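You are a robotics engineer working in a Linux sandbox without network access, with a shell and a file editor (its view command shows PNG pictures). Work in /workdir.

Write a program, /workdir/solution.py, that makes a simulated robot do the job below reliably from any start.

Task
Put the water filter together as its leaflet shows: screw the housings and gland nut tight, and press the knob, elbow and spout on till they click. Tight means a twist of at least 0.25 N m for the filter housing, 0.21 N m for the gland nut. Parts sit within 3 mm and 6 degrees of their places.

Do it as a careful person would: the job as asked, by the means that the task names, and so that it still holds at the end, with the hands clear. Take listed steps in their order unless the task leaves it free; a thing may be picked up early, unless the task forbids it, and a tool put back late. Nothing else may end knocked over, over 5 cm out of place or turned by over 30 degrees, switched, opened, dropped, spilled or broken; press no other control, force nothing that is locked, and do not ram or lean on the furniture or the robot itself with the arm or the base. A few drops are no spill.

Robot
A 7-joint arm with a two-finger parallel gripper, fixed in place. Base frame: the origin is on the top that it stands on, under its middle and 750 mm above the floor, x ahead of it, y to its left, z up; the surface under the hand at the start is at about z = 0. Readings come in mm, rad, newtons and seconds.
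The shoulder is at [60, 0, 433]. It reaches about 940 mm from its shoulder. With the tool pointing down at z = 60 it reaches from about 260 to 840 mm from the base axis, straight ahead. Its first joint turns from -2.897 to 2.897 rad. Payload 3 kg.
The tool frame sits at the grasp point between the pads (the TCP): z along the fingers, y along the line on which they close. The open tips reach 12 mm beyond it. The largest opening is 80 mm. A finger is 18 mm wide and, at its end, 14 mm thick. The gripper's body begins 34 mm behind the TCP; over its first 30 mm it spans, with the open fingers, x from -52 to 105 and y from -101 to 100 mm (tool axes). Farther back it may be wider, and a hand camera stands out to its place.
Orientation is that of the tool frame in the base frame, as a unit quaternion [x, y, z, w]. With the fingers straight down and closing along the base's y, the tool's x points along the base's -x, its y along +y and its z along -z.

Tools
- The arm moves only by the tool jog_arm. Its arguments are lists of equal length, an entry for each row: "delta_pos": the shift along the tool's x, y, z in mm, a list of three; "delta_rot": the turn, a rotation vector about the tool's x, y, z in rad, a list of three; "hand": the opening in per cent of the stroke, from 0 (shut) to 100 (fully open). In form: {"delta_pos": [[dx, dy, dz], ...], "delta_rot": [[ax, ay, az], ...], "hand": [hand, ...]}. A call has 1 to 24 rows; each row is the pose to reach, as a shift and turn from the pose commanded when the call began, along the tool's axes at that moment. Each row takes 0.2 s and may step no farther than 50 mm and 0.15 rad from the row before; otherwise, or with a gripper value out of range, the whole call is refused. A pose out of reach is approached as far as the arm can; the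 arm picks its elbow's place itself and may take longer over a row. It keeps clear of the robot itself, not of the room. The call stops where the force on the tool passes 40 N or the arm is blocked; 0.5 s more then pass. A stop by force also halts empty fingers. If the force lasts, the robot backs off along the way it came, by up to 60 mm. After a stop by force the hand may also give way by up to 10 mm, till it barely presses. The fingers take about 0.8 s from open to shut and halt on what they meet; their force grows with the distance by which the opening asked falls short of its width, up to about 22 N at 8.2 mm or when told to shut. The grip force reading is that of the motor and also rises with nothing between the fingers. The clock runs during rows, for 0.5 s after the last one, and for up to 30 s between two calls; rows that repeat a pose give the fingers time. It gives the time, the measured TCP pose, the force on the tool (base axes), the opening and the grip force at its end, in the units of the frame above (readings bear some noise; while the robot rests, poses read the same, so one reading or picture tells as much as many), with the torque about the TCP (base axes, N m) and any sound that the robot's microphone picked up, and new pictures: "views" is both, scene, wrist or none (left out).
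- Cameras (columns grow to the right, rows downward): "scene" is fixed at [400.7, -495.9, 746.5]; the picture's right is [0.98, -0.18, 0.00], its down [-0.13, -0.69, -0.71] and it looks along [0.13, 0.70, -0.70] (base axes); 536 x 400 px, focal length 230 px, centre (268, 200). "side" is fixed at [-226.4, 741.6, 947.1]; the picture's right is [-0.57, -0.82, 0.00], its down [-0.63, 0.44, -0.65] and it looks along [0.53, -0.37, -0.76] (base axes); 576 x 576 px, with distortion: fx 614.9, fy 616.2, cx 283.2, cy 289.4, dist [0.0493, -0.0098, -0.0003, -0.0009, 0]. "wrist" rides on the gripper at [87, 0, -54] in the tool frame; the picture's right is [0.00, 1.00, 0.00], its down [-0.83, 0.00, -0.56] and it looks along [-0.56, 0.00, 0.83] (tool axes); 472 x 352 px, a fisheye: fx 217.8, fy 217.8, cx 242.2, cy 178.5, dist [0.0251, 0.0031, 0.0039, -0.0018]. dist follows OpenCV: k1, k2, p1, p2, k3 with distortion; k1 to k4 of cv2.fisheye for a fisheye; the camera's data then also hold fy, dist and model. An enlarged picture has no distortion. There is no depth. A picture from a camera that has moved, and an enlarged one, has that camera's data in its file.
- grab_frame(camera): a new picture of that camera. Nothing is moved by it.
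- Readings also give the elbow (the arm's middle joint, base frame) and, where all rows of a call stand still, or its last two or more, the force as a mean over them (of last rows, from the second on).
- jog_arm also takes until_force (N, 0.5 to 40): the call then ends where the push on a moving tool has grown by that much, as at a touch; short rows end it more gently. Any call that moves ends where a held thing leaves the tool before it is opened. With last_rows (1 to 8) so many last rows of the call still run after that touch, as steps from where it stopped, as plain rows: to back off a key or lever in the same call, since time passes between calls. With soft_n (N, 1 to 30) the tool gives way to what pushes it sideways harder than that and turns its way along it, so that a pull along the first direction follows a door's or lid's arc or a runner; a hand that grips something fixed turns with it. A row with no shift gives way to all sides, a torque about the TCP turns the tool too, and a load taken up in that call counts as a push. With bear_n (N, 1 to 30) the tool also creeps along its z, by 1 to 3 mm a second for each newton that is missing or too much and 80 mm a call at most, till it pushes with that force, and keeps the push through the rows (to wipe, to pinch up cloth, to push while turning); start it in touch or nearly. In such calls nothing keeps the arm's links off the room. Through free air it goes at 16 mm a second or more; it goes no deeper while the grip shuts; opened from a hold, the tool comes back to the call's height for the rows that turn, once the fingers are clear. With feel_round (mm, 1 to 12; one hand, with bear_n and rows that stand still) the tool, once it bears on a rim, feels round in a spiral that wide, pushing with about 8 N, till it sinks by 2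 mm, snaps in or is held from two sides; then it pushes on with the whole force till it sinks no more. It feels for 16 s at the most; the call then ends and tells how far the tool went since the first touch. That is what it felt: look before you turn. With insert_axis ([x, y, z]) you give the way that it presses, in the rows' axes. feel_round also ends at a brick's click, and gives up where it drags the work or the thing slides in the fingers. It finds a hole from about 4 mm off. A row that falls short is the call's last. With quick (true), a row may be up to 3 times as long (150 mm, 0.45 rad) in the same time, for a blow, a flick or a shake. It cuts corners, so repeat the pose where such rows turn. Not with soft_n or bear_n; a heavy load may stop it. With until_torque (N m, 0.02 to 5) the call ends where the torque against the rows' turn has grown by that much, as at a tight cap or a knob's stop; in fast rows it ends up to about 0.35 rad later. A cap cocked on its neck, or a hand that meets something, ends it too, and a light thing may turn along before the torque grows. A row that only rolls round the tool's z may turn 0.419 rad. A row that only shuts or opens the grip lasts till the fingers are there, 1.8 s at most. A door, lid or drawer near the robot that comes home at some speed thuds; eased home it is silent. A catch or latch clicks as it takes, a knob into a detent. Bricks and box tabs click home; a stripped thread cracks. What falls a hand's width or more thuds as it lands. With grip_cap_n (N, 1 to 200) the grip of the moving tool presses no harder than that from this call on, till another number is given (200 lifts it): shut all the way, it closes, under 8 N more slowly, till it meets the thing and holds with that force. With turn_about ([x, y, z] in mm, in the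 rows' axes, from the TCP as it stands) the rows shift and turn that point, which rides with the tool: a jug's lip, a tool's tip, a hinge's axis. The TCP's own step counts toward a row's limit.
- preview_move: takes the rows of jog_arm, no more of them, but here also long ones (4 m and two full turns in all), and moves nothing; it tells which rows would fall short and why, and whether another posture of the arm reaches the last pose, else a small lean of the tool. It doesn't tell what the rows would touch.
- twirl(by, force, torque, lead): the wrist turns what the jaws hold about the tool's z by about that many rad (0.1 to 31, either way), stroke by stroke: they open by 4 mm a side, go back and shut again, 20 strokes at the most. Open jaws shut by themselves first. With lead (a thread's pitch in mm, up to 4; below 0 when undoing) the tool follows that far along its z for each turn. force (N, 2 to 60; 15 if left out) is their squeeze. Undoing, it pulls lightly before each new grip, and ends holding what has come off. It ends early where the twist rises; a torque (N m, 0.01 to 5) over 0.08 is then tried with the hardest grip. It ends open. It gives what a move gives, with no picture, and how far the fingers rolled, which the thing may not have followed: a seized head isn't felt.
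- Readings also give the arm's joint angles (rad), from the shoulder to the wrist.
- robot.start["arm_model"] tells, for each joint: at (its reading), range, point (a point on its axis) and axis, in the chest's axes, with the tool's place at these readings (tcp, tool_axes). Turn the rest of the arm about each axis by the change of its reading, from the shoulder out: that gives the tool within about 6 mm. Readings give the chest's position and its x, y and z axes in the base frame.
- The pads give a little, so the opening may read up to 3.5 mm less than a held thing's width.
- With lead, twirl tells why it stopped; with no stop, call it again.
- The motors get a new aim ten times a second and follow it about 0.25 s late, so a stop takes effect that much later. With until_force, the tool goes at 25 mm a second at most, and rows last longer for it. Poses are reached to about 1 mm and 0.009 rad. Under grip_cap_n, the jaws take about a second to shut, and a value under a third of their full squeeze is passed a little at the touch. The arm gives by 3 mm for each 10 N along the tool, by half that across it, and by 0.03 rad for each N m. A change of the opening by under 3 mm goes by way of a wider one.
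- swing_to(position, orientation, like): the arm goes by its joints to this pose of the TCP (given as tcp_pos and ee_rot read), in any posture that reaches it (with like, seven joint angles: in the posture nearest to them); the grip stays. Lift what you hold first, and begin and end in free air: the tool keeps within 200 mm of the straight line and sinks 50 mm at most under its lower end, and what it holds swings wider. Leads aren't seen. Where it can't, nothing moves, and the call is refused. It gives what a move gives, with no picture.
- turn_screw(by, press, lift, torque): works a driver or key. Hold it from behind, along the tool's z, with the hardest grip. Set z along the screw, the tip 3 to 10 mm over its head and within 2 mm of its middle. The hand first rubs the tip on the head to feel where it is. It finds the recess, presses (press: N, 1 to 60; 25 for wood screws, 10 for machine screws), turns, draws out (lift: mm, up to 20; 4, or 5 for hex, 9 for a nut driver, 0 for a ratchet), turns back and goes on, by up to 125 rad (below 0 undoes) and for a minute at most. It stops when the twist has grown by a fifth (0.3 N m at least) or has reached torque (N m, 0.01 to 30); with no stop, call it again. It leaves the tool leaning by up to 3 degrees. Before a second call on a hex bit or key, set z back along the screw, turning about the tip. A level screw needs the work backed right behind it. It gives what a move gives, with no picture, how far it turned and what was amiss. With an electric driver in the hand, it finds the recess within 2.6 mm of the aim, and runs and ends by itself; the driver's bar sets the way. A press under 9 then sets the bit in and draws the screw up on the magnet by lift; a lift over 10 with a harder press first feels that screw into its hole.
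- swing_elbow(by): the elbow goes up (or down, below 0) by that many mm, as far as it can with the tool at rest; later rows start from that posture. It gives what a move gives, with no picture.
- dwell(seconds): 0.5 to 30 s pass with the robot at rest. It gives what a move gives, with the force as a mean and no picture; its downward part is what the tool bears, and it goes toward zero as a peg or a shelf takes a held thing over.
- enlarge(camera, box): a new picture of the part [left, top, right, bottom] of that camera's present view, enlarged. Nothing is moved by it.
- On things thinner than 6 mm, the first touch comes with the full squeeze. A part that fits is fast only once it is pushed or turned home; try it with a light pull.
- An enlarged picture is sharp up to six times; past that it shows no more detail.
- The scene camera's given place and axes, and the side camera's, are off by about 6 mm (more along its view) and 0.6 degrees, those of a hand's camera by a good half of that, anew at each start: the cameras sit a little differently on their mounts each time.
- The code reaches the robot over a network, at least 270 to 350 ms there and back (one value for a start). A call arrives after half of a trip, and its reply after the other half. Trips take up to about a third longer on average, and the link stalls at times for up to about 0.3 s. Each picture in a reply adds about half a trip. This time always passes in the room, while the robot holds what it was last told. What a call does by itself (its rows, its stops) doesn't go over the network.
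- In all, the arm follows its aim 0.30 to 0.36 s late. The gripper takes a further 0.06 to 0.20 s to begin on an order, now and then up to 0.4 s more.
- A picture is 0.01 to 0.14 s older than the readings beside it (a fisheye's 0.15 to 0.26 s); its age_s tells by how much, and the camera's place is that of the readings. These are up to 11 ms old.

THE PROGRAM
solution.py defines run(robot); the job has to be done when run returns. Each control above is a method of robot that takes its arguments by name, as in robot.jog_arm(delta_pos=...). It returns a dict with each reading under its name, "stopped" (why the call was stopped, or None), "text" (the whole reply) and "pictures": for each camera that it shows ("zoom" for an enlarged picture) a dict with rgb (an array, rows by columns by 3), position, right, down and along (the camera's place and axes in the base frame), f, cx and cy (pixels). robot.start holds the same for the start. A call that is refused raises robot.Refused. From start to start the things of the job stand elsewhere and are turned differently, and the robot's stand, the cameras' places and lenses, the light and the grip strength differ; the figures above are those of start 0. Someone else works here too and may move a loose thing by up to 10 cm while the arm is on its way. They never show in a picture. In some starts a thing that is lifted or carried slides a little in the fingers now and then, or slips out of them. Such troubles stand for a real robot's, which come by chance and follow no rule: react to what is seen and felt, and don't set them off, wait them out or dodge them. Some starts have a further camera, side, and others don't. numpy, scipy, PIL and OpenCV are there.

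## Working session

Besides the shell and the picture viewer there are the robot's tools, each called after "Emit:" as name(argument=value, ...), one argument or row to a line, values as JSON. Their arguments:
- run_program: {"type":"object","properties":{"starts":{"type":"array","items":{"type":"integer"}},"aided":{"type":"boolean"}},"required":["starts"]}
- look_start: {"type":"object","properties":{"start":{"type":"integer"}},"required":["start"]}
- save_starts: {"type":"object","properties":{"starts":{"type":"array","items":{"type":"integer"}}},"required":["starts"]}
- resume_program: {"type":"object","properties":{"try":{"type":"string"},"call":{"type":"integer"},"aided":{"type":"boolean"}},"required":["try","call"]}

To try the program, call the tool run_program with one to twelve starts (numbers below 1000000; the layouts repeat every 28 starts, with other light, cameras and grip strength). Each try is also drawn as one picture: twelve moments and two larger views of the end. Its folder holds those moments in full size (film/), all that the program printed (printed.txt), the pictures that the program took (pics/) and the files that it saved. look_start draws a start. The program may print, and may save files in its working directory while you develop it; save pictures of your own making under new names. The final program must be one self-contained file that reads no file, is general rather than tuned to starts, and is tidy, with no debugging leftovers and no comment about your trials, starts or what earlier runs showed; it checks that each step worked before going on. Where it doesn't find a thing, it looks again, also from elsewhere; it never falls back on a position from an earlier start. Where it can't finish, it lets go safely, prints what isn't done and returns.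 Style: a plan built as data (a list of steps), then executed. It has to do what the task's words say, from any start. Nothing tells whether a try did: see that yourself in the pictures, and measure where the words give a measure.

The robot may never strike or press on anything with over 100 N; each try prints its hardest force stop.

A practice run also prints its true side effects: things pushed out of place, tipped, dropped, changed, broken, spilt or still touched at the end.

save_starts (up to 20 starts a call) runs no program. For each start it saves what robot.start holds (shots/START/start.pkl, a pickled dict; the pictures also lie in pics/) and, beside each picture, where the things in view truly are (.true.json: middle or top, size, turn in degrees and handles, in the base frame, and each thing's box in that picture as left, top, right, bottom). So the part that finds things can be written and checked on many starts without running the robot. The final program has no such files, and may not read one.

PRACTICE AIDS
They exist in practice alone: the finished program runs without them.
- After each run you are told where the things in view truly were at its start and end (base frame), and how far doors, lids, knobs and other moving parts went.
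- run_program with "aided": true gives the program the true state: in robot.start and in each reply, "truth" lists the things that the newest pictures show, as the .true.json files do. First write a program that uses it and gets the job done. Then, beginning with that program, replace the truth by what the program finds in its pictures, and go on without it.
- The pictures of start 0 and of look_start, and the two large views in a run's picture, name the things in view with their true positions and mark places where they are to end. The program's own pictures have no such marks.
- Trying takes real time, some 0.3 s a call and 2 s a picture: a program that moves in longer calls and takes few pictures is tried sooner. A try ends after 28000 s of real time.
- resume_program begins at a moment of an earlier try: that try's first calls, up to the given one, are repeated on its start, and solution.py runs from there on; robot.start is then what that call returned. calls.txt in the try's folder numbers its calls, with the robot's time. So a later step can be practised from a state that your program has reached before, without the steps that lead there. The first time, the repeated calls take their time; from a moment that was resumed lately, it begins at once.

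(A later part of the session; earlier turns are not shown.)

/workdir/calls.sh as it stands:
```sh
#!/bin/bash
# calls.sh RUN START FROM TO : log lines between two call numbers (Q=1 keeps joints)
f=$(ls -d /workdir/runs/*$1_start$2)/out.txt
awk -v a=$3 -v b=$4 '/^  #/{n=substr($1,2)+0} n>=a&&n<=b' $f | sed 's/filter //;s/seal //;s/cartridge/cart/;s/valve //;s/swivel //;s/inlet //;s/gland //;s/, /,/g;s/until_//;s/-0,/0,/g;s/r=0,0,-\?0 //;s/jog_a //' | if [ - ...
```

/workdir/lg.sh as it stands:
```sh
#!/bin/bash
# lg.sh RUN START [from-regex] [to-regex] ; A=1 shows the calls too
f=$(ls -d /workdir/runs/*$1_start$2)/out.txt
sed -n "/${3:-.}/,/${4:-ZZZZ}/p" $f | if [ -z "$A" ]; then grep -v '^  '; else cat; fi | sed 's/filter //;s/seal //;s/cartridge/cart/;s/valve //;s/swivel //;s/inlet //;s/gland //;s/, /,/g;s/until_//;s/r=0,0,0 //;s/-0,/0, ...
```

View /workdir/tmp/b.png

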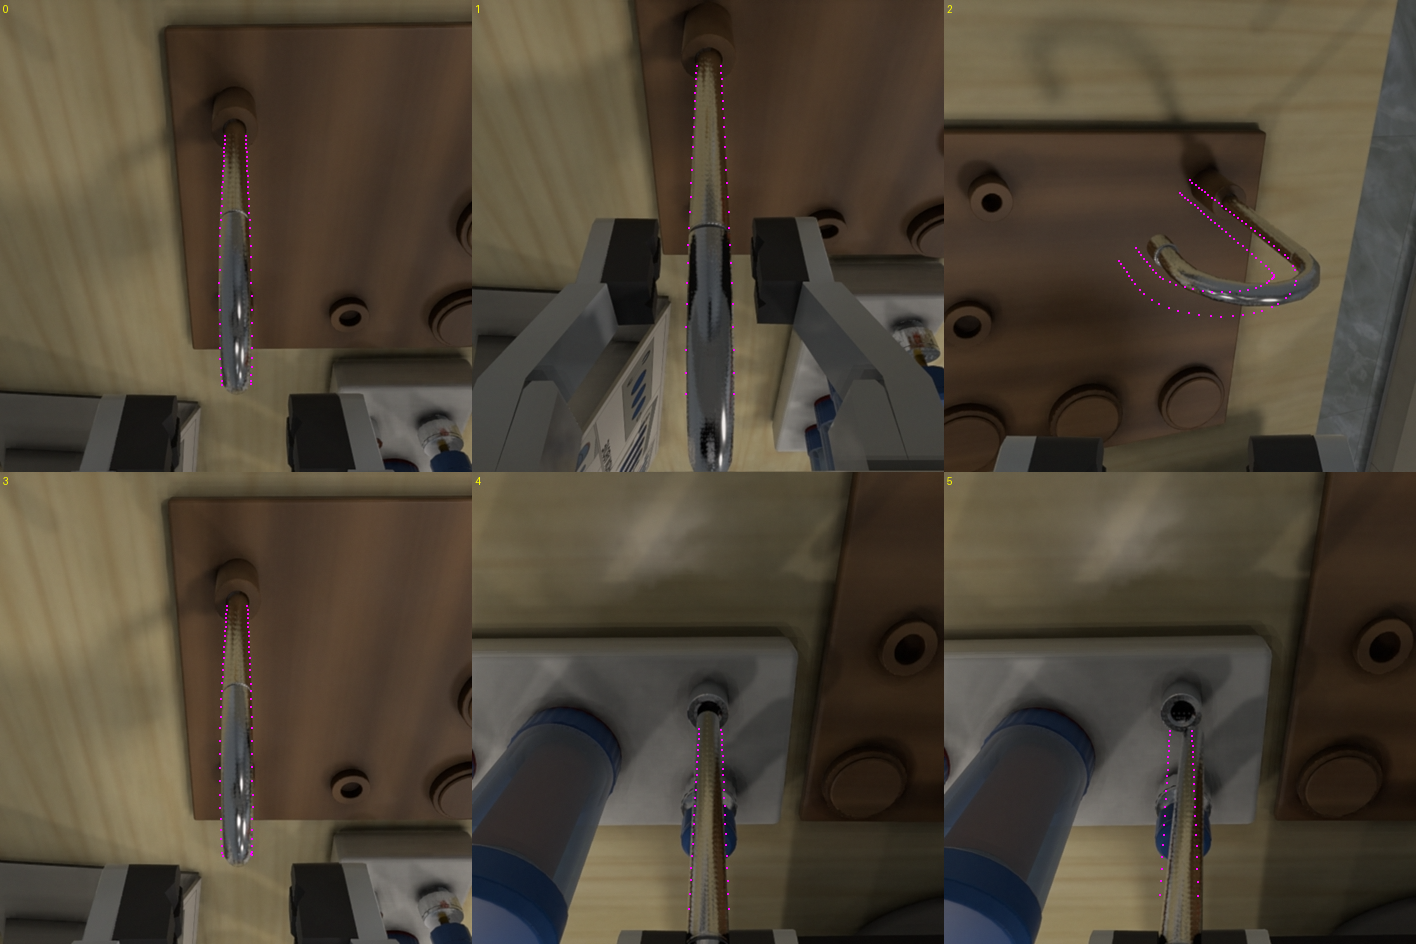

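View /workdir/tmp/a.png

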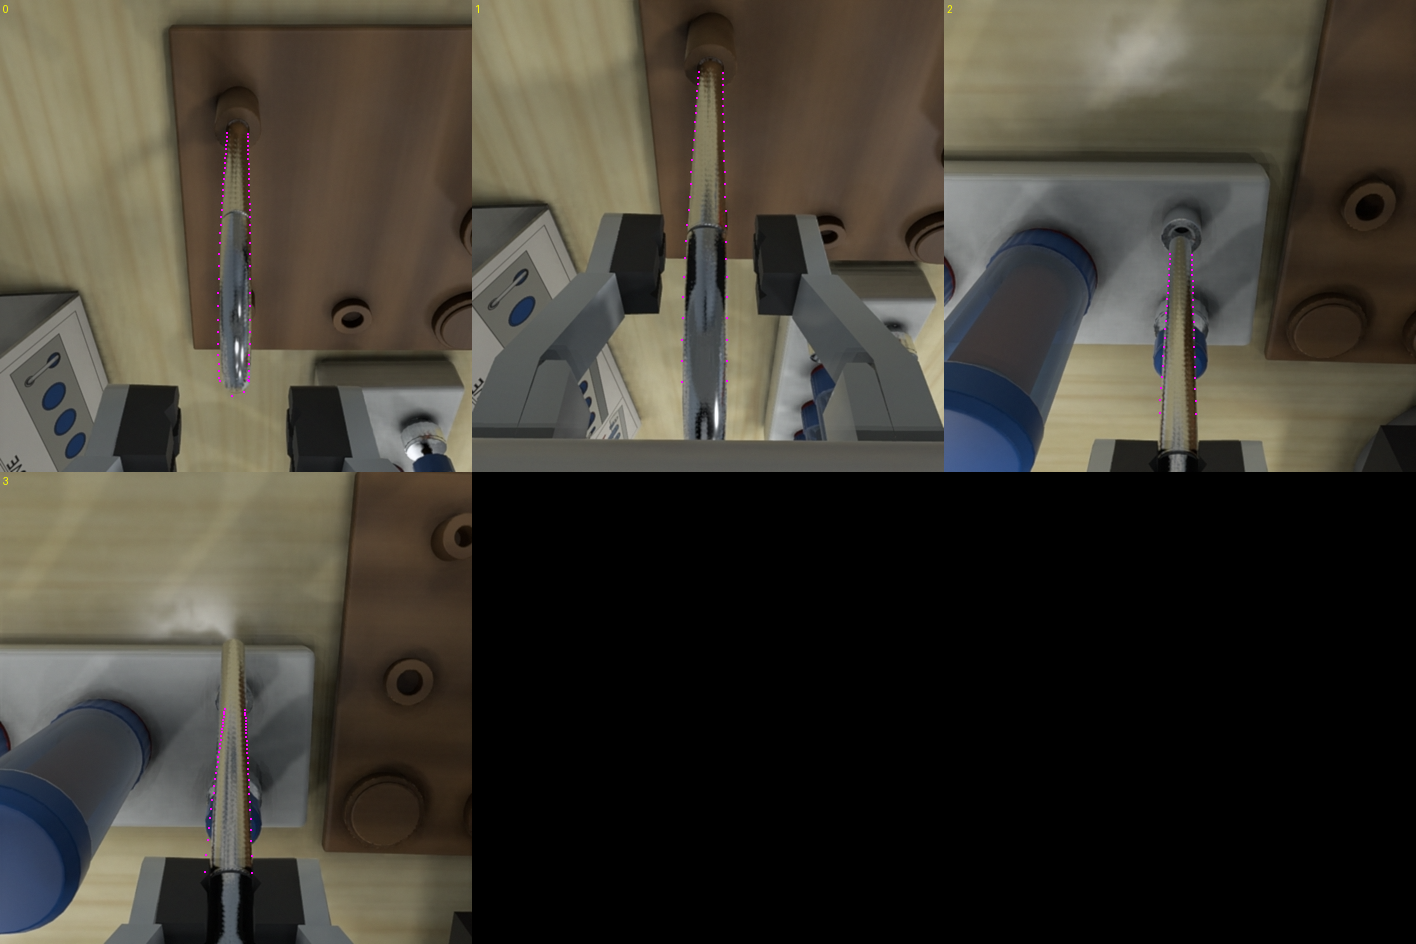

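```bash
cd /workdir && ./lg.sh 031 24 'STEP filter housing 1' 'END' | head -50; echo; ./lg.sh 031 9 'STEP filter housing 2' 'END' | head -30
```

```text
STEP housing 1 #172 t342 cpu 34
PREP housing 1 at (126.6,297.5,0.0 y-0 t0.0) err [-0.4,-0.5,0.0] tilt 0 cost 7 lean 15 w54.6 to base cpu 0
CONF #177 housing 1 True s1.00 moved 0.5 (126.9,297.9,0.0 y-50 t0.0) err [-0.1,-0.1,0.0] tilt 0
CONF #180 housing 1 True s1.00 moved 0.2 (126.8,298.1,0.0 y-50 t0.0) err [-0.2,0.1,0.0] tilt 0
GRIP housing 1 True gap 53.9 of 54.6 force 43.0
LOCA #186 base s0.53 by [-0.6 -0.5] -0.06 riders [-0.5,-0.4,0.0] [-0.5,0.6,0.0] [-0.4,0.6,0.0]
SIGHT #186 housing 1 foot moved [0. 0. 0.] turned [0. 0. 0.] err [-0.4,0.8,-0.7] tilt 0 (before err [-0.4,0.8,-0.7] tilt 0) base moved [-0.6 -0.5] goal (264.5,60.6,45.3 y-80 t0.0)
LOWER housing 1 True dz -0.9 err [0.2,1.1,-0.6] tilt 0
LOCA #192 base s0.61 by [ 0.7 -0.5] -0.20 riders [-0.5,0.2,0.0] [0.3,1.2,0.0] [-0.9,0.2,0.0]
CONF #192 housing 1 True s1.00 moved 0.3 (265.9,60.1,45.3 y-90 t0.0) err [-0.1,0.1,0.3] tilt 0
STROKES (0,5,0.8)
MOVED #199 white cart [265.0,60.0,91.0] -> [268.0,62.0,91.0] tilt 0 tcp [266.  61. 149.]
MOVED #200 ring [265.0,-104.0,34.0] -> [267.0,-102.0,34.0] tilt 0 tcp [267.  62. 148.]
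MOVED #200 ring [265.0,61.0,34.0] -> [268.0,63.0,34.0] tilt 0 tcp [267.  62. 148.]
MOVED #200 black cart [265.0,-22.0,91.0] -> [267.0,-19.0,91.0] tilt 0 tcp [267.  62. 148.]
MOVED #200 ring [265.0,-22.0,34.0] -> [267.0,-20.0,34.0] tilt 0 tcp [267.  62. 148.]
MOVED #201 orange cart [265.0,-103.0,91.0] -> [267.0,-100.0,91.0] tilt 0 tcp [269.  62. 149.]
MOVED #206 orange cart [267.0,-100.0,91.0] -> [266.0,-103.0,91.0] tilt 0 tcp [266.  62. 147.]
MOVED #210 orange cart [266.0,-103.0,91.0] -> [266.0,-100.0,91.0] tilt 0 tcp [264.  62. 148.]
LOCA #212 base s0.55 by [0.4 4.5] 0.39 riders [-1.7,-0.4,0.0] [-0.4,0.6,0.0] [-1.1,0.6,0.0]
MOVED #213 ring [267.0,-102.0,34.0] -> [266.0,-98.0,34.0] tilt 0 tcp [264.  66. 148.]
MOVED #213 white cart [268.0,62.0,91.0] -> [265.0,66.0,91.0] tilt 0 tcp [264.  66. 148.]
MOVED #213 ring [268.0,63.0,34.0] -> [265.0,67.0,34.0] tilt 0 tcp [264.  66. 148.]
MOVED #213 black cart [267.0,-19.0,91.0] -> [265.0,-15.0,91.0] tilt 0 tcp [264.  66. 148.]
MOVED #213 ring [267.0,-20.0,34.0] -> [265.0,-16.0,34.0] tilt 0 tcp [264.  66. 148.]
MOVED #213 orange cart [266.0,-100.0,91.0] -> [265.0,-97.0,91.0] tilt 0 tcp [264.  66. 148.]
MOVED #215 white cart [265.0,66.0,91.0] -> [267.0,68.0,91.0] tilt 0 tcp [265.  66. 148.]
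LOCA #220 base s0.56 by [0.7 1.7] -0.28 riders [-0.5,0.3,0.0] [0.4,1.3,0.0] [-0.6,1.3,0.0]
MOVED #224 ring [266.0,-98.0,34.0] -> [268.0,-96.0,34.0] tilt 0 tcp [269.  68. 146.]
MOVED #224 ring [265.0,67.0,34.0] -> [269.0,68.0,34.0] tilt 0 tcp [269.  68. 146.]
MOVED #224 black cart [265.0,-15.0,91.0] -> [268.0,-14.0,91.0] tilt 0 tcp [269.  68. 146.]
MOVED #224 ring [265.0,-16.0,34.0] -> [268.0,-15.0,34.0] tilt 0 tcp [269.  68. 146.]
MOVED #225 white cart [267.0,68.0,91.0] -> [271.0,69.0,91.0] tilt 0 tcp [268.  68. 146.]
MOVED #225 ring [269.0,68.0,34.0] -> [271.0,70.0,34.0] tilt 0 tcp [268.  68. 146.]
MOVED #225 orange cart [265.0,-97.0,91.0] -> [268.0,-94.0,91.0] tilt 0 tcp [268.  68. 146.]
MOVED #226 black cart [268.0,-14.0,91.0] -> [271.0,-11.0,91.0] tilt 0 tcp [270.  69. 146.]
MOVED #226 ring [268.0,-15.0,34.0] -> [270.0,-12.0,34.0] tilt 0 tcp [270.  69. 146.]
MOVED #227 ring [268.0,-96.0,34.0] -> [270.0,-92.0,34.0] tilt 0 tcp [266.  68. 147.]
MOVED #227 white cart [271.0,69.0,91.0] -> [273.0,72.0,91.0] tilt 0 tcp [266.  68. 147.]
MOVED #227 ring [271.0,70.0,34.0] -> [273.0,72.0,34.0] tilt 0 tcp [266.  68. 147.]
MOVED #228 black cart [271.0,-11.0,91.0] -> [273.0,-8.0,91.0] tilt 0 tcp [268.  70. 146.]
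MOVED #228 ring [270.0,-12.0,34.0] -> [272.0,-9.0,34.0] tilt 0 tcp [268.  70. 146.]
MOVED #228 orange cart [268.0,-94.0,91.0] -> [270.0,-90.0,91.0] tilt 0 tcp [268.  70. 146.]
MOVED #229 white cart [273.0,72.0,91.0] -> [277.0,73.0,91.0] tilt 0 tcp [267.  69. 147.]
MOVED #229 ring [273.0,72.0,34.0] -> [277.0,74.0,34.0] tilt 0 tcp [267.  69. 147.]
MOVED #231 ring [270.0,-92.0,34.0] -> [271.0,-89.0,34.0] tilt 0 tcp [267.  70. 147.]
MOVED #232 ring [271.0,-89.0,34.0] -> [271.0,-95.0,34.0] tilt 0 tcp [266.  69. 146.]
MOVED #232 white cart [277.0,73.0,91.0] -> [276.0,69.0,91.0] tilt 0 tcp [266.  69. 146.]
MOVED #232 ring [277.0,74.0,34.0] -> [276.0,69.0,34.0] tilt 0 tcp [266.  69. 146.]
MOVED #232 black cart [273.0,-8.0,91.0] -> [273.0,-12.0,91.0] tilt 0 tcp [266.  69. 146.]

STEP housing 2 #231 t542 cpu 34
PREP housing 2 at (31.1,403.8,-0.0 y0 t0.0) err [0.1,-0.2,0.0] tilt 0 cost 9 lean 15 w54.6 to base cpu 0
CONF #236 housing 2 True s1.00 moved 0.6 (30.5,403.8,0.0 y-80 t0.0) err [-0.5,-0.2,0.0] tilt 0
CONF #239 housing 2 True s1.00 moved 0.3 (30.4,404.1,0.0 y-80 t0.0) err [-0.6,0.1,0.0] tilt 0
GRIP housing 2 True gap 54.3 of 54.6 force 39.8
PRINT housing 2: the filter housing 2 could not be carried to its place
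SIGHT #245 housing 2 foot moved [0. 0. 0.] turned [0. 0. 0.] err [-1.0,0.7,-0.3] tilt 1 (before err [-1.0,0.7,-0.3] tilt 1) base moved [0. 0.] goal (31.1,403.8,0.0 y-90 t0.0)
LOWER housing 2 True dz 0.2 err [-0.5,0.3,0.2] tilt 1
PREP housing 2 at (31.1,403.8,0.0 y-90 t0.0) err [-1.9,0.8,0.0] tilt 0 cost 7 lean 15 w54.6 to base cpu 0
CONF #255 housing 2 True s1.00 moved 1.7 (32.6,403.0,0.0 y-80 t0.0) err [-0.4,-0.0,0.0] tilt 0
CONF #258 housing 2 True s1.00 moved 0.2 (32.4,402.9,0.0 y-80 t0.0) err [-0.6,-0.1,0.0] tilt 0
GRIP housing 2 True gap 53.6 of 54.6 force 40.0
PRINT housing 2: the filter housing 2 could not be carried to its place
SIGHT #264 housing 2 foot moved [0. 0. 0.] turned [0. 0. 0.] err [0.1,-0.0,0.3] tilt 0 (before err [0.1,-0.0,0.3] tilt 0) base moved [0. 0.] goal (31.1,403.8,0.0 y-90 t0.0)
LOWER housing 2 True dz -0.1 err [0.2,0.7,-0.1] tilt 0
PREP housing 2 at (31.1,403.8,0.0 y-90 t0.0) err [-0.9,-0.2,0.0] tilt 0 cost 7 lean 15 w54.6 to base cpu 0
CONF #274 housing 2 True s1.00 moved 0.9 (31.0,404.6,0.0 y-80 t0.0) err [-1.0,0.6,0.0] tilt 0
CONF #277 housing 2 True s1.00 moved 0.1 (30.9,404.6,0.0 y-80 t0.0) err [-1.1,0.6,0.0] tilt 0
GRIP housing 2 True gap 54.1 of 54.6 force 40.0
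PRINT housing 2: the filter housing 2 could not be carried to its place
SIGHT #283 housing 2 foot moved [0. 0. 0.] turned [0. 0. 0.] err [-0.7,0.0,0.5] tilt 0 (before err [-0.7,0.0,0.5] tilt 0) base moved [0. 0.] goal (31.2,403.9,0.0 y-90 t0.0)
LOWER housing 2 True dz 0.0 err [0.1,0.4,0.0] tilt 0
PREP housing 2 at (31.2,403.9,0.0 y-90 t0.0) err [-0.8,0.9,0.0] tilt 0 cost 7 lean 15 w54.6 to base cpu 0
CONF #293 housing 2 True s1.00 moved 0.7 (30.8,403.3,0.0 y-80 t0.0) err [-1.2,0.3,0.0] tilt 0
CONF #296 housing 2 True s1.00 moved 0.2 (30.8,403.2,0.0 y-80 t0.0) err [-1.2,0.2,0.0] tilt 0
GRIP housing 2 True gap 53.7 of 54.6 force 40.2
PRINT housing 2: the filter housing 2 could not be carried to its place
SIGHT #302 housing 2 foot moved [0. 0. 0.] turned [0. 0. 0.] err [0.1,-0.1,-0.5] tilt 0 (before err [0.1,-0.1,-0.5] tilt 0) base moved [0. 0.] goal (31.1,403.8,0.0 y-90 t0.0)
LOWER housing 2 True dz -0.3 err [-0.2,-0.0,-0.3] tilt 0
PRINT Stopped: the housing 2 could not be carried to its place
```

```bash
cd /workdir && ./lg.sh 031 4 'STEP filter housing 3' 'END' | head -14; echo; ./lg.sh 031 10 'STEP filter housing 1' 'END' | head -40;  echo; ./lg.sh 031 16 'STEP valve knob' 'END' | head -40
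```

```text
STEP housing 3 #368 t906 cpu 42
PREP housing 3 at (211.0,126.5,0.0 y0 t0.0) err [-1.0,-1.5,0.0] tilt 0 cost 9 lean 15 w54.6 to base cpu 0
CONF #375 housing 3 True s1.00 moved 1.4 (212.1,127.3,0.0 y-40 t0.0) err [0.1,-0.7,0.0] tilt 0
SRCH #387 housing 3 True s0.75 (211.9,126.8,0.0 y-40 t0.0) err [-0.1,-1.2,0.0] tilt 0 views 2 cpu 0.4
PREP housing 3 at (211.9,126.8,0.0 y-40 t0.0) err [-0.1,-1.2,0.0] tilt 0 cost 9 lean 15 w54.6 to base cpu 0
CONF #393 housing 3 True s1.00 moved 0.6 (211.9,127.4,0.0 y-40 t0.0) err [-0.1,-0.6,0.0] tilt 0
SRCH #405 housing 3 True s0.74 (211.9,126.8,0.0 y-40 t0.0) err [-0.1,-1.2,0.0] tilt 0 views 2 cpu 0.4
PREP housing 3 at (211.9,126.8,0.0 y-40 t0.0) err [-0.1,-1.2,0.0] tilt 0 cost 9 lean 15 w54.6 to base cpu 0
CONF #411 housing 3 True s1.00 moved 0.7 (212.1,127.4,0.0 y-40 t0.0) err [0.1,-0.6,0.0] tilt 0
SRCH #423 housing 3 True s0.74 (211.7,126.8,0.0 y-40 t0.0) err [-0.3,-1.2,0.0] tilt 0 views 2 cpu 0.4
PREP housing 3 at (211.7,126.8,0.0 y-40 t0.0) err [-0.3,-1.2,0.0] tilt 0 cost 9 lean 15 w54.6 to base cpu 0
CONF #429 housing 3 True s1.00 moved 0.7 (212.2,127.4,0.0 y-40 t0.0) err [0.2,-0.6,0.0] tilt 0
SRCH #442 housing 3 True s0.74 (212.0,126.9,0.0 y-40 t0.0) err [0.0,-1.1,0.0] tilt 0 views 2 cpu 0.4
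PREP housing 3 at (212.0,126.9,0.0 y-40 t0.0) err [0.0,-1.1,0.0] tilt 0 cost 9 lean 15 w54.6 to base cpu 0

STEP housing 1 #164 t315 cpu 32
PREP housing 1 at (597.8,-10.2,0.0 y0 t0.0) err [0.8,-0.2,0.0] tilt 0 cost 7 lean 15 w54.6 to base cpu 0
CONF #169 housing 1 True s1.00 moved 0.2 (597.6,-10.2,0.0 y140 t0.0) err [0.6,-0.2,0.0] tilt 0
CONF #172 housing 1 True s1.00 moved 0.2 (597.5,-10.3,0.0 y140 t0.0) err [0.5,-0.3,0.0] tilt 0
GRIP housing 1 True gap 54.2 of 54.6 force 39.2
LOCA #178 base s0.50 by [0.5 1.1] 0.05 riders [0.9,0.2,-0.0] [0.9,0.2,0.0] [1.0,0.3,0.0]
SIGHT #178 housing 1 foot moved [0. 0. 0.] turned [0. 0. 0.] err [0.0,0.7,-0.4] tilt 0 (before err [0.0,0.7,-0.4] tilt 0) base moved [0.5 1.1] goal (300.9,-73.8,45.3 y-125 t0.0)
LOWER housing 1 True dz -0.6 err [0.3,0.6,-0.3] tilt 0
LOCA #184 base s0.59 by [ 0.1 -0.3] -0.01 riders [1.1,0.9,-0.0] [1.1,-0.1,0.0] [1.1,-0.0,0.0]
CONF #184 housing 1 True s1.00 moved 0.1 (301.0,-74.0,45.3 y-135 t0.0) err [0.0,0.0,0.3] tilt 0
STROKES (0,5,1.6)
LOCA #192 base s0.52 by [0.1 0.8] 0.04 riders [1.1,0.8,0.0] [1.1,0.8,0.0] [1.2,0.8,0.0]
LOCA #196 base s0.51 by [0.2 1.1] 0.31 riders [-0.1,1.3,0.0] [0.2,0.9,0.0] [0.6,0.6,0.0]
MOVED #198 white cart [300.0,-75.0,91.0] -> [300.0,-72.0,91.0] tilt 0 tcp [300. -72. 146.]
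LOCA #200 base s0.51 by [-0.1  0.6] 0.13 riders [0.6,1.0,0.0] [1.1,0.5,0.0] [0.6,1.1,0.0]
LOCA #206 base s0.52 by [0.4 0.4] 0.07 riders [0.9,1.4,0.0] [0.4,0.9,0.0] [1.0,0.4,0.0]
MOVED #208 ring [184.0,-190.0,34.0] -> [185.0,-187.0,34.0] tilt 0 tcp [300. -71. 144.]
MOVED #208 ring [300.0,-74.0,34.0] -> [299.0,-70.0,34.0] tilt 0 tcp [300. -71. 144.]
MOVED #208 black cart [243.0,-132.0,91.0] -> [243.0,-129.0,91.0] tilt 0 tcp [300. -71. 144.]
MOVED #208 ring [242.0,-132.0,34.0] -> [242.0,-128.0,34.0] tilt 0 tcp [300. -71. 144.]
LOCA #210 base s0.51 by [-0.4  1. ] 0.36 riders [1.1,0.9,0.0] [1.0,1.0,0.0] [0.9,0.2,0.0]
MOVED #212 orange cart [185.0,-190.0,91.0] -> [186.0,-187.0,91.0] tilt 0 tcp [299. -69. 143.]
LOCA #216 base s0.49 by [-0.2  1. ] 0.18 riders [0.6,1.2,0.0] [0.7,1.1,0.0] [0.8,1.0,0.0]
MOVED #218 white cart [300.0,-72.0,91.0] -> [299.0,-69.0,91.0] tilt 0 tcp [299. -69. 142.]
LOCA #220 base s0.49 by [-0.3  0.1] 0.14 riders [0.1,1.4,0.0] [0.3,0.2,0.0] [0.6,0.0,0.0]
LOCA #224 base s0.49 by [-0.2  0.3] 0.02 riders [-0.2,0.8,0.0] [0.1,0.6,0.0] [0.4,0.3,0.0]
MOVED #226 ring [299.0,-70.0,34.0] -> [298.0,-67.0,34.0] tilt 0 tcp [298. -67. 140.]
MOVED #226 black cart [243.0,-129.0,91.0] -> [242.0,-126.0,91.0] tilt 0 tcp [298. -67. 140.]
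LOCA #228 base s0.49 by [-0.3  1.1] 0.46 riders [-0.0,1.4,0.0] [0.7,0.7,0.0] [0.5,0.1,0.0]
MOVED #229 white cart [299.0,-69.0,91.0] -> [297.0,-66.0,91.0] tilt 0 tcp [297. -66. 140.]
MOVED #229 ring [242.0,-128.0,34.0] -> [241.0,-125.0,34.0] tilt 0 tcp [297. -66. 140.]
TIGHT after 3.05 turns,twists [0.01,-0.06,0.07,0.05,-0.12,0.02,0.1,-0.05,-0.01,-0.18,0.27,0.41,1.18,1.5]
LOCA #237 base s0.62 by [-0.2  1. ] 0.32 riders [0.4,0.8,0.0] [0.5,0.8,0.0] [0.6,0.8,0.0]
STEP housing 2 #237 t540 cpu 36
PREP housing 2 at (219.8,110.6,0.0 y-0 t0.0) err [-0.2,-0.4,0.0] tilt 0 cost 10 lean 15 w54.6 to base cpu 0
CONF #244 housing 2 True s1.00 moved 1.1 (219.9,111.7,0.0 y-40 t0.0) err [-0.1,0.7,0.0] tilt 0
SRCH #256 housing 2 True s0.74 (220.6,111.0,0.0 y-40 t0.0) err [0.6,0.0,0.0] tilt 0 views 2 cpu 0.4
PREP housing 2 at (220.6,111.0,0.0 y-40 t0.0) err [0.6,0.0,0.0] tilt 0 cost 9 lean 15 w54.6 to base cpu 0
CONF #262 housing 2 True s1.00 moved 0.9 (219.9,111.7,0.0 y-40 t0.0) err [-0.1,0.7,0.0] tilt 0
SRCH #274 housing 2 True s0.75 (220.6,111.1,0.0 y-40 t0.0) err [0.6,0.1,0.0] tilt 0 views 2 cpu 0.5

STEP knob #516 t1274 cpu 44
SRCH #526 knob True s0.60 (178.1,-318.5,3.9 y-0 t15.1) err [1.8,1.6,-1.4] tilt 86 views 2 cpu 0.1
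PREP knob at (178.1,-318.5,3.9 y-0 t15.1) err [1.8,1.6,-1.4] tilt 86 cost 15 lean 0 w28 to base cpu 0
CONF #531 knob True s1.00 moved 1.5 (177.1,-321.6,3.9 y-142 t15.1) err [1.5,0.1,-1.4] tilt 86
PREP knob at (177.1,-321.6,3.9 y-142 t15.1) err [1.5,0.1,-1.4] tilt 86 cost 29 lean 16 w28 to base cpu 0
CONF #535 knob True s1.00 moved 1.3 (178.2,-319.0,3.9 y-91 t15.1) err [1.9,1.4,-1.4] tilt 86
PRINT knob: the hand cannot get at the valve knob
SRCH #545 knob True s0.64 (176.3,-317.0,5.0 y-89 t10.3) err [1.2,1.8,-0.2] tilt 86 views 2 cpu 0.1
PREP knob at (176.3,-317.0,5.0 y-89 t10.3) err [1.2,1.8,-0.2] tilt 86 cost 10 lean 0 w28 to base cpu 0
CONF #550 knob True s1.00 moved 1.5 (178.1,-319.4,5.0 y-120 t10.3) err [2.5,1.0,-0.2] tilt 86
PREP knob at (178.1,-319.4,5.0 y-120 t10.3) err [2.5,1.0,-0.2] tilt 86 cost 10 lean 0 w28 to base cpu 0
CONF #554 knob True s1.00 moved 0.5 (177.0,-321.0,5.0 y-132 t10.3) err [2.5,0.5,-0.2] tilt 86
PREP knob at (177.0,-321.0,5.0 y-132 t10.3) err [2.5,0.5,-0.2] tilt 86 cost 11 lean 16 w28 to base cpu 0
CONF #558 knob True s1.00 moved 0.9 (177.2,-319.9,5.0 y-121 t10.3) err [2.0,1.2,-0.2] tilt 86
CONF #561 knob True s1.00 moved 0.9 (175.6,-320.7,5.0 y-122 t10.3) err [1.2,0.8,-0.2] tilt 86
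GRIP knob False gap 30.3 of 28 force 24.3
SRCH #571 knob True s0.62 (175.2,-320.6,5.0 y-122 t10.3) err [1.0,1.0,-0.2] tilt 86 views 2 cpu 0.1
PREP knob at (175.2,-320.6,5.0 y-122 t10.3) err [1.0,1.0,-0.2] tilt 86 cost 10 lean 16 w28 to base cpu 0
CONF #577 knob True s1.00 moved 1.3 (174.7,-319.1,5.0 y58 t10.3) err [1.9,1.9,-0.2] tilt 86
PREP knob at (174.7,-319.1,5.0 y58 t10.3) err [1.9,1.9,-0.2] tilt 86 cost 10 lean 30 w28 to base cpu 0
CONF #582 knob True s1.00 moved 0.8 (175.1,-318.3,5.0 y38 t10.3) err [2.5,2.5,-0.2] tilt 86
CONF #585 knob True s1.00 moved 0.4 (175.0,-317.5,5.0 y38 t10.3) err [2.5,2.9,-0.2] tilt 86
GRIP knob True gap 26.3 of 28 force 23.9
LOCA #592 base s0.39 by [ 0.5 -0.3] -0.18 riders [0.1,-0.8,0.0] [0.1,-0.8,0.0] [0.1,-0.8,0.0]
SIGHT #592 knob foot moved [0. 0. 0.] turned [0. 0. 0.] err [0.7,2.7,0.2] tilt 96 (before err [0.7,2.7,0.2] tilt 96) base moved [ 0.5 -0.3] goal (321.0,-14.1,64.0 y75 t0.0)
LOWER knob False dz 15.8 err [0.7,3.6,-0.2] tilt 91
LOCA #602 base s0.39 by [-0.2 -0.4] -0.01 riders [-0.1,-1.2,0.0] [-0.1,-1.2,0.0] [-0.1,-1.1,0.0]
SIGHT #602 knob foot moved [-1.2  0.5 -3.9] turned [-0.  -4.1  0. ] err [-0.2,2.7,4.0] tilt 91 (before err [0.7,4.0,0.1] tilt 91) base moved [-0.2 -0.4] goal (320.7,-14.5,64.0 y75 t0.0)
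LOWER knob False dz 19.6 err [0.8,2.6,3.6] tilt 89
LOCA #612 base s0.38 by [0.3 0.6] -0.06 riders [0.3,-0.7,0.0] [0.2,-0.6,0.0] [0.2,-0.5,0.0]
SIGHT #612 knob foot moved [0. 0. 0.] turned [0. 0. 0.] err [-0.2,2.2,3.9] tilt 89 (before err [-0.2,2.2,3.9] tilt 89) base moved [0.3 0.6] goal (321.0,-13.8,64.0 y75 t0.0)
LOWER knob False dz 19.8 err [0.9,3.2,3.8] tilt 89
PRINT knob: the valve knob would not go on
SRCH #632 knob False s0.00 (319.7,-16.2,83.7 y73 t0.2) err [21.7,57.8,71.7] tilt 67 views 2 cpu 0.1
SRCH #638 knob True s0.62 (298.8,-74.9,12.8 y1 t17.6) err [-0.0,1.7,0.3] tilt 67 views 2 cpu 0.1
PRINT knob: the hand cannot get at the valve knob
SRCH #647 knob True s0.74 (300.3,-71.3,10.0 y0 t0.0) err [2.3,2.7,-2.0] tilt 67 views 2 cpu 0.1
PRINT knob: the hand cannot get at the valve knob
PRINT Stopped: the hand cannot get at the knob
PRINT Not done: knob,press it on
```

```bash
cd /workdir && Q=1 W=260 ./calls.sh 031 24 193 214 | grep -v MOVED; echo; Q=1 W=330 ./calls.sh 031 4 373 379; 
```

```text
  #193 n=1 d=0,0,0 h=63.6 > t390 p 265.1,59,250.1 F -0.1,0.6,-0.4 M 0.02,0.01,0.01 g 63.6 q 0.09,-0.06,-0.23,2.8,-2.66,-0.54,-2.31  ['stops so far: 1,the hardest at 40 N']
  #194 swing  > t394 p 532.1,115.8,297.6 F 0.5,-0.4,-0.1 M 0.02,-0.03,-0.03 g 63.6 q -0.45,0.1,0.63,2.81,-0.13,-0.5,-2.34  ['stops so far: 1,the hardest at 40 N']
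  #195 swing  > t399 p 265.1,60,214.5 F 0.4,1.1,0.7 M -0.01,0.01,0.01 g 63.6 q -1.22,0.3,1.74,2.84,2.41,-0.46,-2.39  ['stops so far: 1,the hardest at 40 N']
  #196 n=14 d=0,0,65.5 h=63.6 force=5 > t402 p 265.3,60.1,149.3 F 0.3,0.2,-0.1 M -0.05,0,-0.03 g 63.6 q -0.23,0.22,0.86,2.94,1.9,-0.17,-1.74  ['stops so far: 1,the hardest at 40 N']
  #197 n=5 d=0,0,0 h=0.0 > t406 p 264.4,61.3,149.5 F -2.2,2.3,13.1 M -0.78,-0.58,0.15 g 53.2 q -0.21,0.21,0.85,2.95,1.9,-0.17,-1.72 row 5: the force on the tool passed its limit at 40 N (the readings are from after the stop); the commanded pose is now the meas
  #198 n=11 d=-0.5,-1.5,1.2 r=0,0,0.803 h=0.0 torque=0.35 > t408 p 266.4,61.5,149.1 F -0.3,1.1,-0.2 M -0.73,-0.33,0.04 g 53.2 q -0.15,0.22,0.78,2.92,1.97,-0.17,-1.55 row 6: the force on the tool passed its limit at 40 N (the readings are from after the stop); 
  #199 n=7 d=1.1,-1.1,-0.2 r=-0.003,0.003,-0.262 h=0.0 > t412 p 265.6,61.3,148.7 F -16.4,11.9,41.9 M 0.65,0.45,0.14 g 54.4 q -0.26,0.23,0.89,2.94,1.88,-0.18,-1.72 row 7: the force on the tool passed its limit at 40 N (the readings are from after the stop); the
  #200 n=11 d=0.6,-1,0.4 r=0.004,-0.003,0.808 h=0.0 torque=0.35 > t415 p 266.9,61.7,148.2 F -7.1,6.1,17.3 M -0.28,-0.44,0.04 g 54.4 q -0.22,0.22,0.86,2.95,1.85,-0.18,-1.69 row 1: the force on the tool passed its limit at 40 N (the readings are from after the s
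  #201 n=5 d=1.9,-0.8,-1 r=-0.003,-0.003,0.016 h=0.0 > t418 p 269,62.2,148.7 F -0.7,0.3,-0.3 M 0,0.02,-0.03 g 68.4 q -0.21,0.23,0.86,2.94,1.85,-0.19,-1.69 row 1: the force on the tool passed its limit at 40 N (the readings are from after the stop); the command
  #202 n=11 d=4,-0.3,0.5 r=-0.012,0.004,0.818 h=0.0 torque=0.35 > t421 p 265.8,62,147.4 F -4,10.6,6.3 M 0.1,0.13,-0.04 g 54.3 q -0.08,0.23,0.68,2.88,2.12,-0.17,-1.19  ['stops so far: 6,the hardest at 40 N']
  #203 n=11 d=0,0,-0.6 r=0,0,-0.8 h=0.0 > t426 p 264.1,60.9,147.7 F -8,4.8,15.1 M -0.24,-0.42,-0.03 g 54.3 q -0.25,0.22,0.9,2.97,1.78,-0.17,-1.6 row 11: the force on the tool passed its limit at 40 N (the readings are from after the stop); the commanded pose i
  #204 n=11 d=-1,-1.3,-0.1 r=-0.001,-0.004,0.801 h=0.0 torque=0.35 > t427 p 264.4,61.3,147.9 F -3,0,-8.4 M -0.14,0.11,0.01 g 54.3 q -0.24,0.22,0.9,2.97,1.78,-0.17,-1.59 row 1: the force on the tool passed its limit at 40 N (the readings are from after the stop
  #205 n=5 d=-0.5,-1.5,-0.9 r=0.001,-0.004,0.001 h=0.0 > t431 p 266.4,61.4,147.6 F -0.8,5,6.8 M 0.03,-0.29,0.01 g 54.3 q -0.26,0.22,0.9,2.97,1.78,-0.17,-1.6  ['stops so far: 8,the hardest at 40 N']
  #206 n=11 d=0,0,1 r=0,0,0.8 h=0.0 torque=0.35 > t435 p 266.4,61.5,147.1 F -1.9,2,-0.3 M 0.26,0.28,-0.08 g 54.3 q -0.01,0.22,0.61,2.88,2.15,-0.15,-1.21 row 11: the force on the tool passed its limit at 40 N (the readings are from after the stop); the commande
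  #207 n=11 d=0.4,-1.5,-1.6 r=0.001,0.004,-0.8 h=0.0 > t440 p 264.7,60.2,148.6 F -3.3,0.7,-7 M -0.39,-0.19,-0.01 g 54.0 q -0.23,0.2,0.87,2.97,1.8,-0.16,-1.62 row 11: the force on the tool passed its limit at 40 N (the readings are from after the stop); the com
  #208 n=11 d=-0.7,-0.4,0.9 r=0,0.002,0.808 h=0.0 torque=0.35 > t442 p 265.6,61.5,148.5 F -3.4,-2.1,-10.1 M -0.17,0.08,-0.03 g 54.0 q -0.21,0.21,0.86,2.97,1.79,-0.17,-1.61 row 1: the force on the tool passed its limit at 40 N (the readings are from after the s
  #209 n=5 d=0.7,-1.2,-0.2 r=-0.006,0.001,0.016 h=0.0 > t447 p 263.4,61.8,147.8 F 2.3,-1.4,-9.8 M 0.39,-0.08,-0.06 g 54.0 q -0.25,0.21,0.89,2.97,1.8,-0.16,-1.62 row 5: the force on the tool passed its limit at 40 N (the readings are from after the stop); the c
  #210 n=11 d=-1.2,-2.4,0.1 r=0.01,-0.004,0.803 h=0.0 torque=0.35 > t449 p 263.7,62.3,147.6 F -3.6,6.9,-2.4 M -0.69,-0.29,0.01 g 54.0 q -0.22,0.2,0.87,2.98,1.78,-0.15,-1.61 row 1: the force on the tool passed its limit at 40 N (the readings are from after the 
  #211 n=1 d=0,0,0 h=63.6 > t451 p 264.7,62.6,147.6 F 0.4,0.5,-0.3 M 0.03,0,-0.04 g 68.0 q -0.2,0.21,0.86,2.97,1.78,-0.16,-1.59 row 1: the force on the tool passed its limit at 40 N (the readings are from after the stop); the commanded pose is now the measured
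LOCA #212 base s0.55 by [0.4 4.5] 0.39 riders [-1.7,-0.4,0.0] [-0.4,0.6,0.0] [-1.1,0.6,0.0]
  #213 n=4 d=-1.4,1.6,-1 r=0,-0.002,0.005 h=0.0 > t455 p 263.8,65.8,148.1 F 4.1,-1,-6.2 M -0.93,-0.52,0.08 g 54.2 q -0.21,0.22,0.88,2.97,1.8,-0.18,-1.6 row 4: the force on the tool passed its limit at 40 N (the readings are from after the stop); the commanded 
  #214 n=11 d=-0.8,-1.7,0.5 r=-0.006,-0.001,0.805 h=0.0 torque=0.35 > t456 p 264.8,66.4,148.1 F -3.2,0.1,-9.1 M -0.19,0.19,-0.03 g 54.2 q -0.18,0.21,0.86,2.97,1.78,-0.17,-1.58 row 1: the force on the tool passed its limit at 40 N (the readings are from after t

  #373 swing  > t920 p 211.6,125.8,179.6 F 0.7,0.4,-0.2 M 0.01,0.01,-0.03 g 67.2 q 0.04,0.21,0.2,2.79,-2.62,-0.35,-2.71  
  #374 n=1 d=0,0,-0 h=67.6 > t921 p 211.6,125.8,179.4 F 0.1,-0.1,0.2 M 0.01,0.03,0.01 g 67.2 q 0.04,0.21,0.2,2.79,-2.62,-0.35,-2.7  
CONF #375 housing 3 True s1.00 moved 1.4 (212.1,127.3,0.0 y-40 t0.0) err [0.1,-0.7,0.0] tilt 0
  #376 n=1 d=-0.3,1.4,-0.1 h=67.6 > t923 p 212.4,126.7,179.4 F -0.9,-0.2,0.7 M -0.01,0,-0.01 g 67.2 q 0.04,0.21,0.2,2.79,-2.62,-0.35,-2.7  
  #377 n=16 d=-19.4,0,72.5 h=67.6 force=5 > t926 p 212.6,127.7,146.2 F -0.1,0.3,0 M 0,0.01,0.02 g 67.2 q -0.02,0.34,0.24,2.76,-2.59,-0.24,-2.78  ["out of reach,approached as far as the arm can: row 8 (row 8: the arm would meet the robot's body; short by 5.0 mm and 0.0 rad)"]
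  #378 n=1 d=0,0,0 h=67.6 > t927 p 212.6,127.7,146.3 F 1.1,0.1,-0.3 M 0.02,-0.01,0.03 g 67.2 q -0.02,0.34,0.24,2.76,-2.59,-0.24,-2.78  
  #379 n=3 d=8.5,-0.6,-31.7 r=0.003,0.003,-0.006 h=67.6 > t929 p 212.8,126.4,180.6 F 0,0.2,0.3 M 0.01,-0.03,0.01 g 67.2 q 0.05,0.2,0.2,2.78,-2.63,-0.35,-2.7  
```

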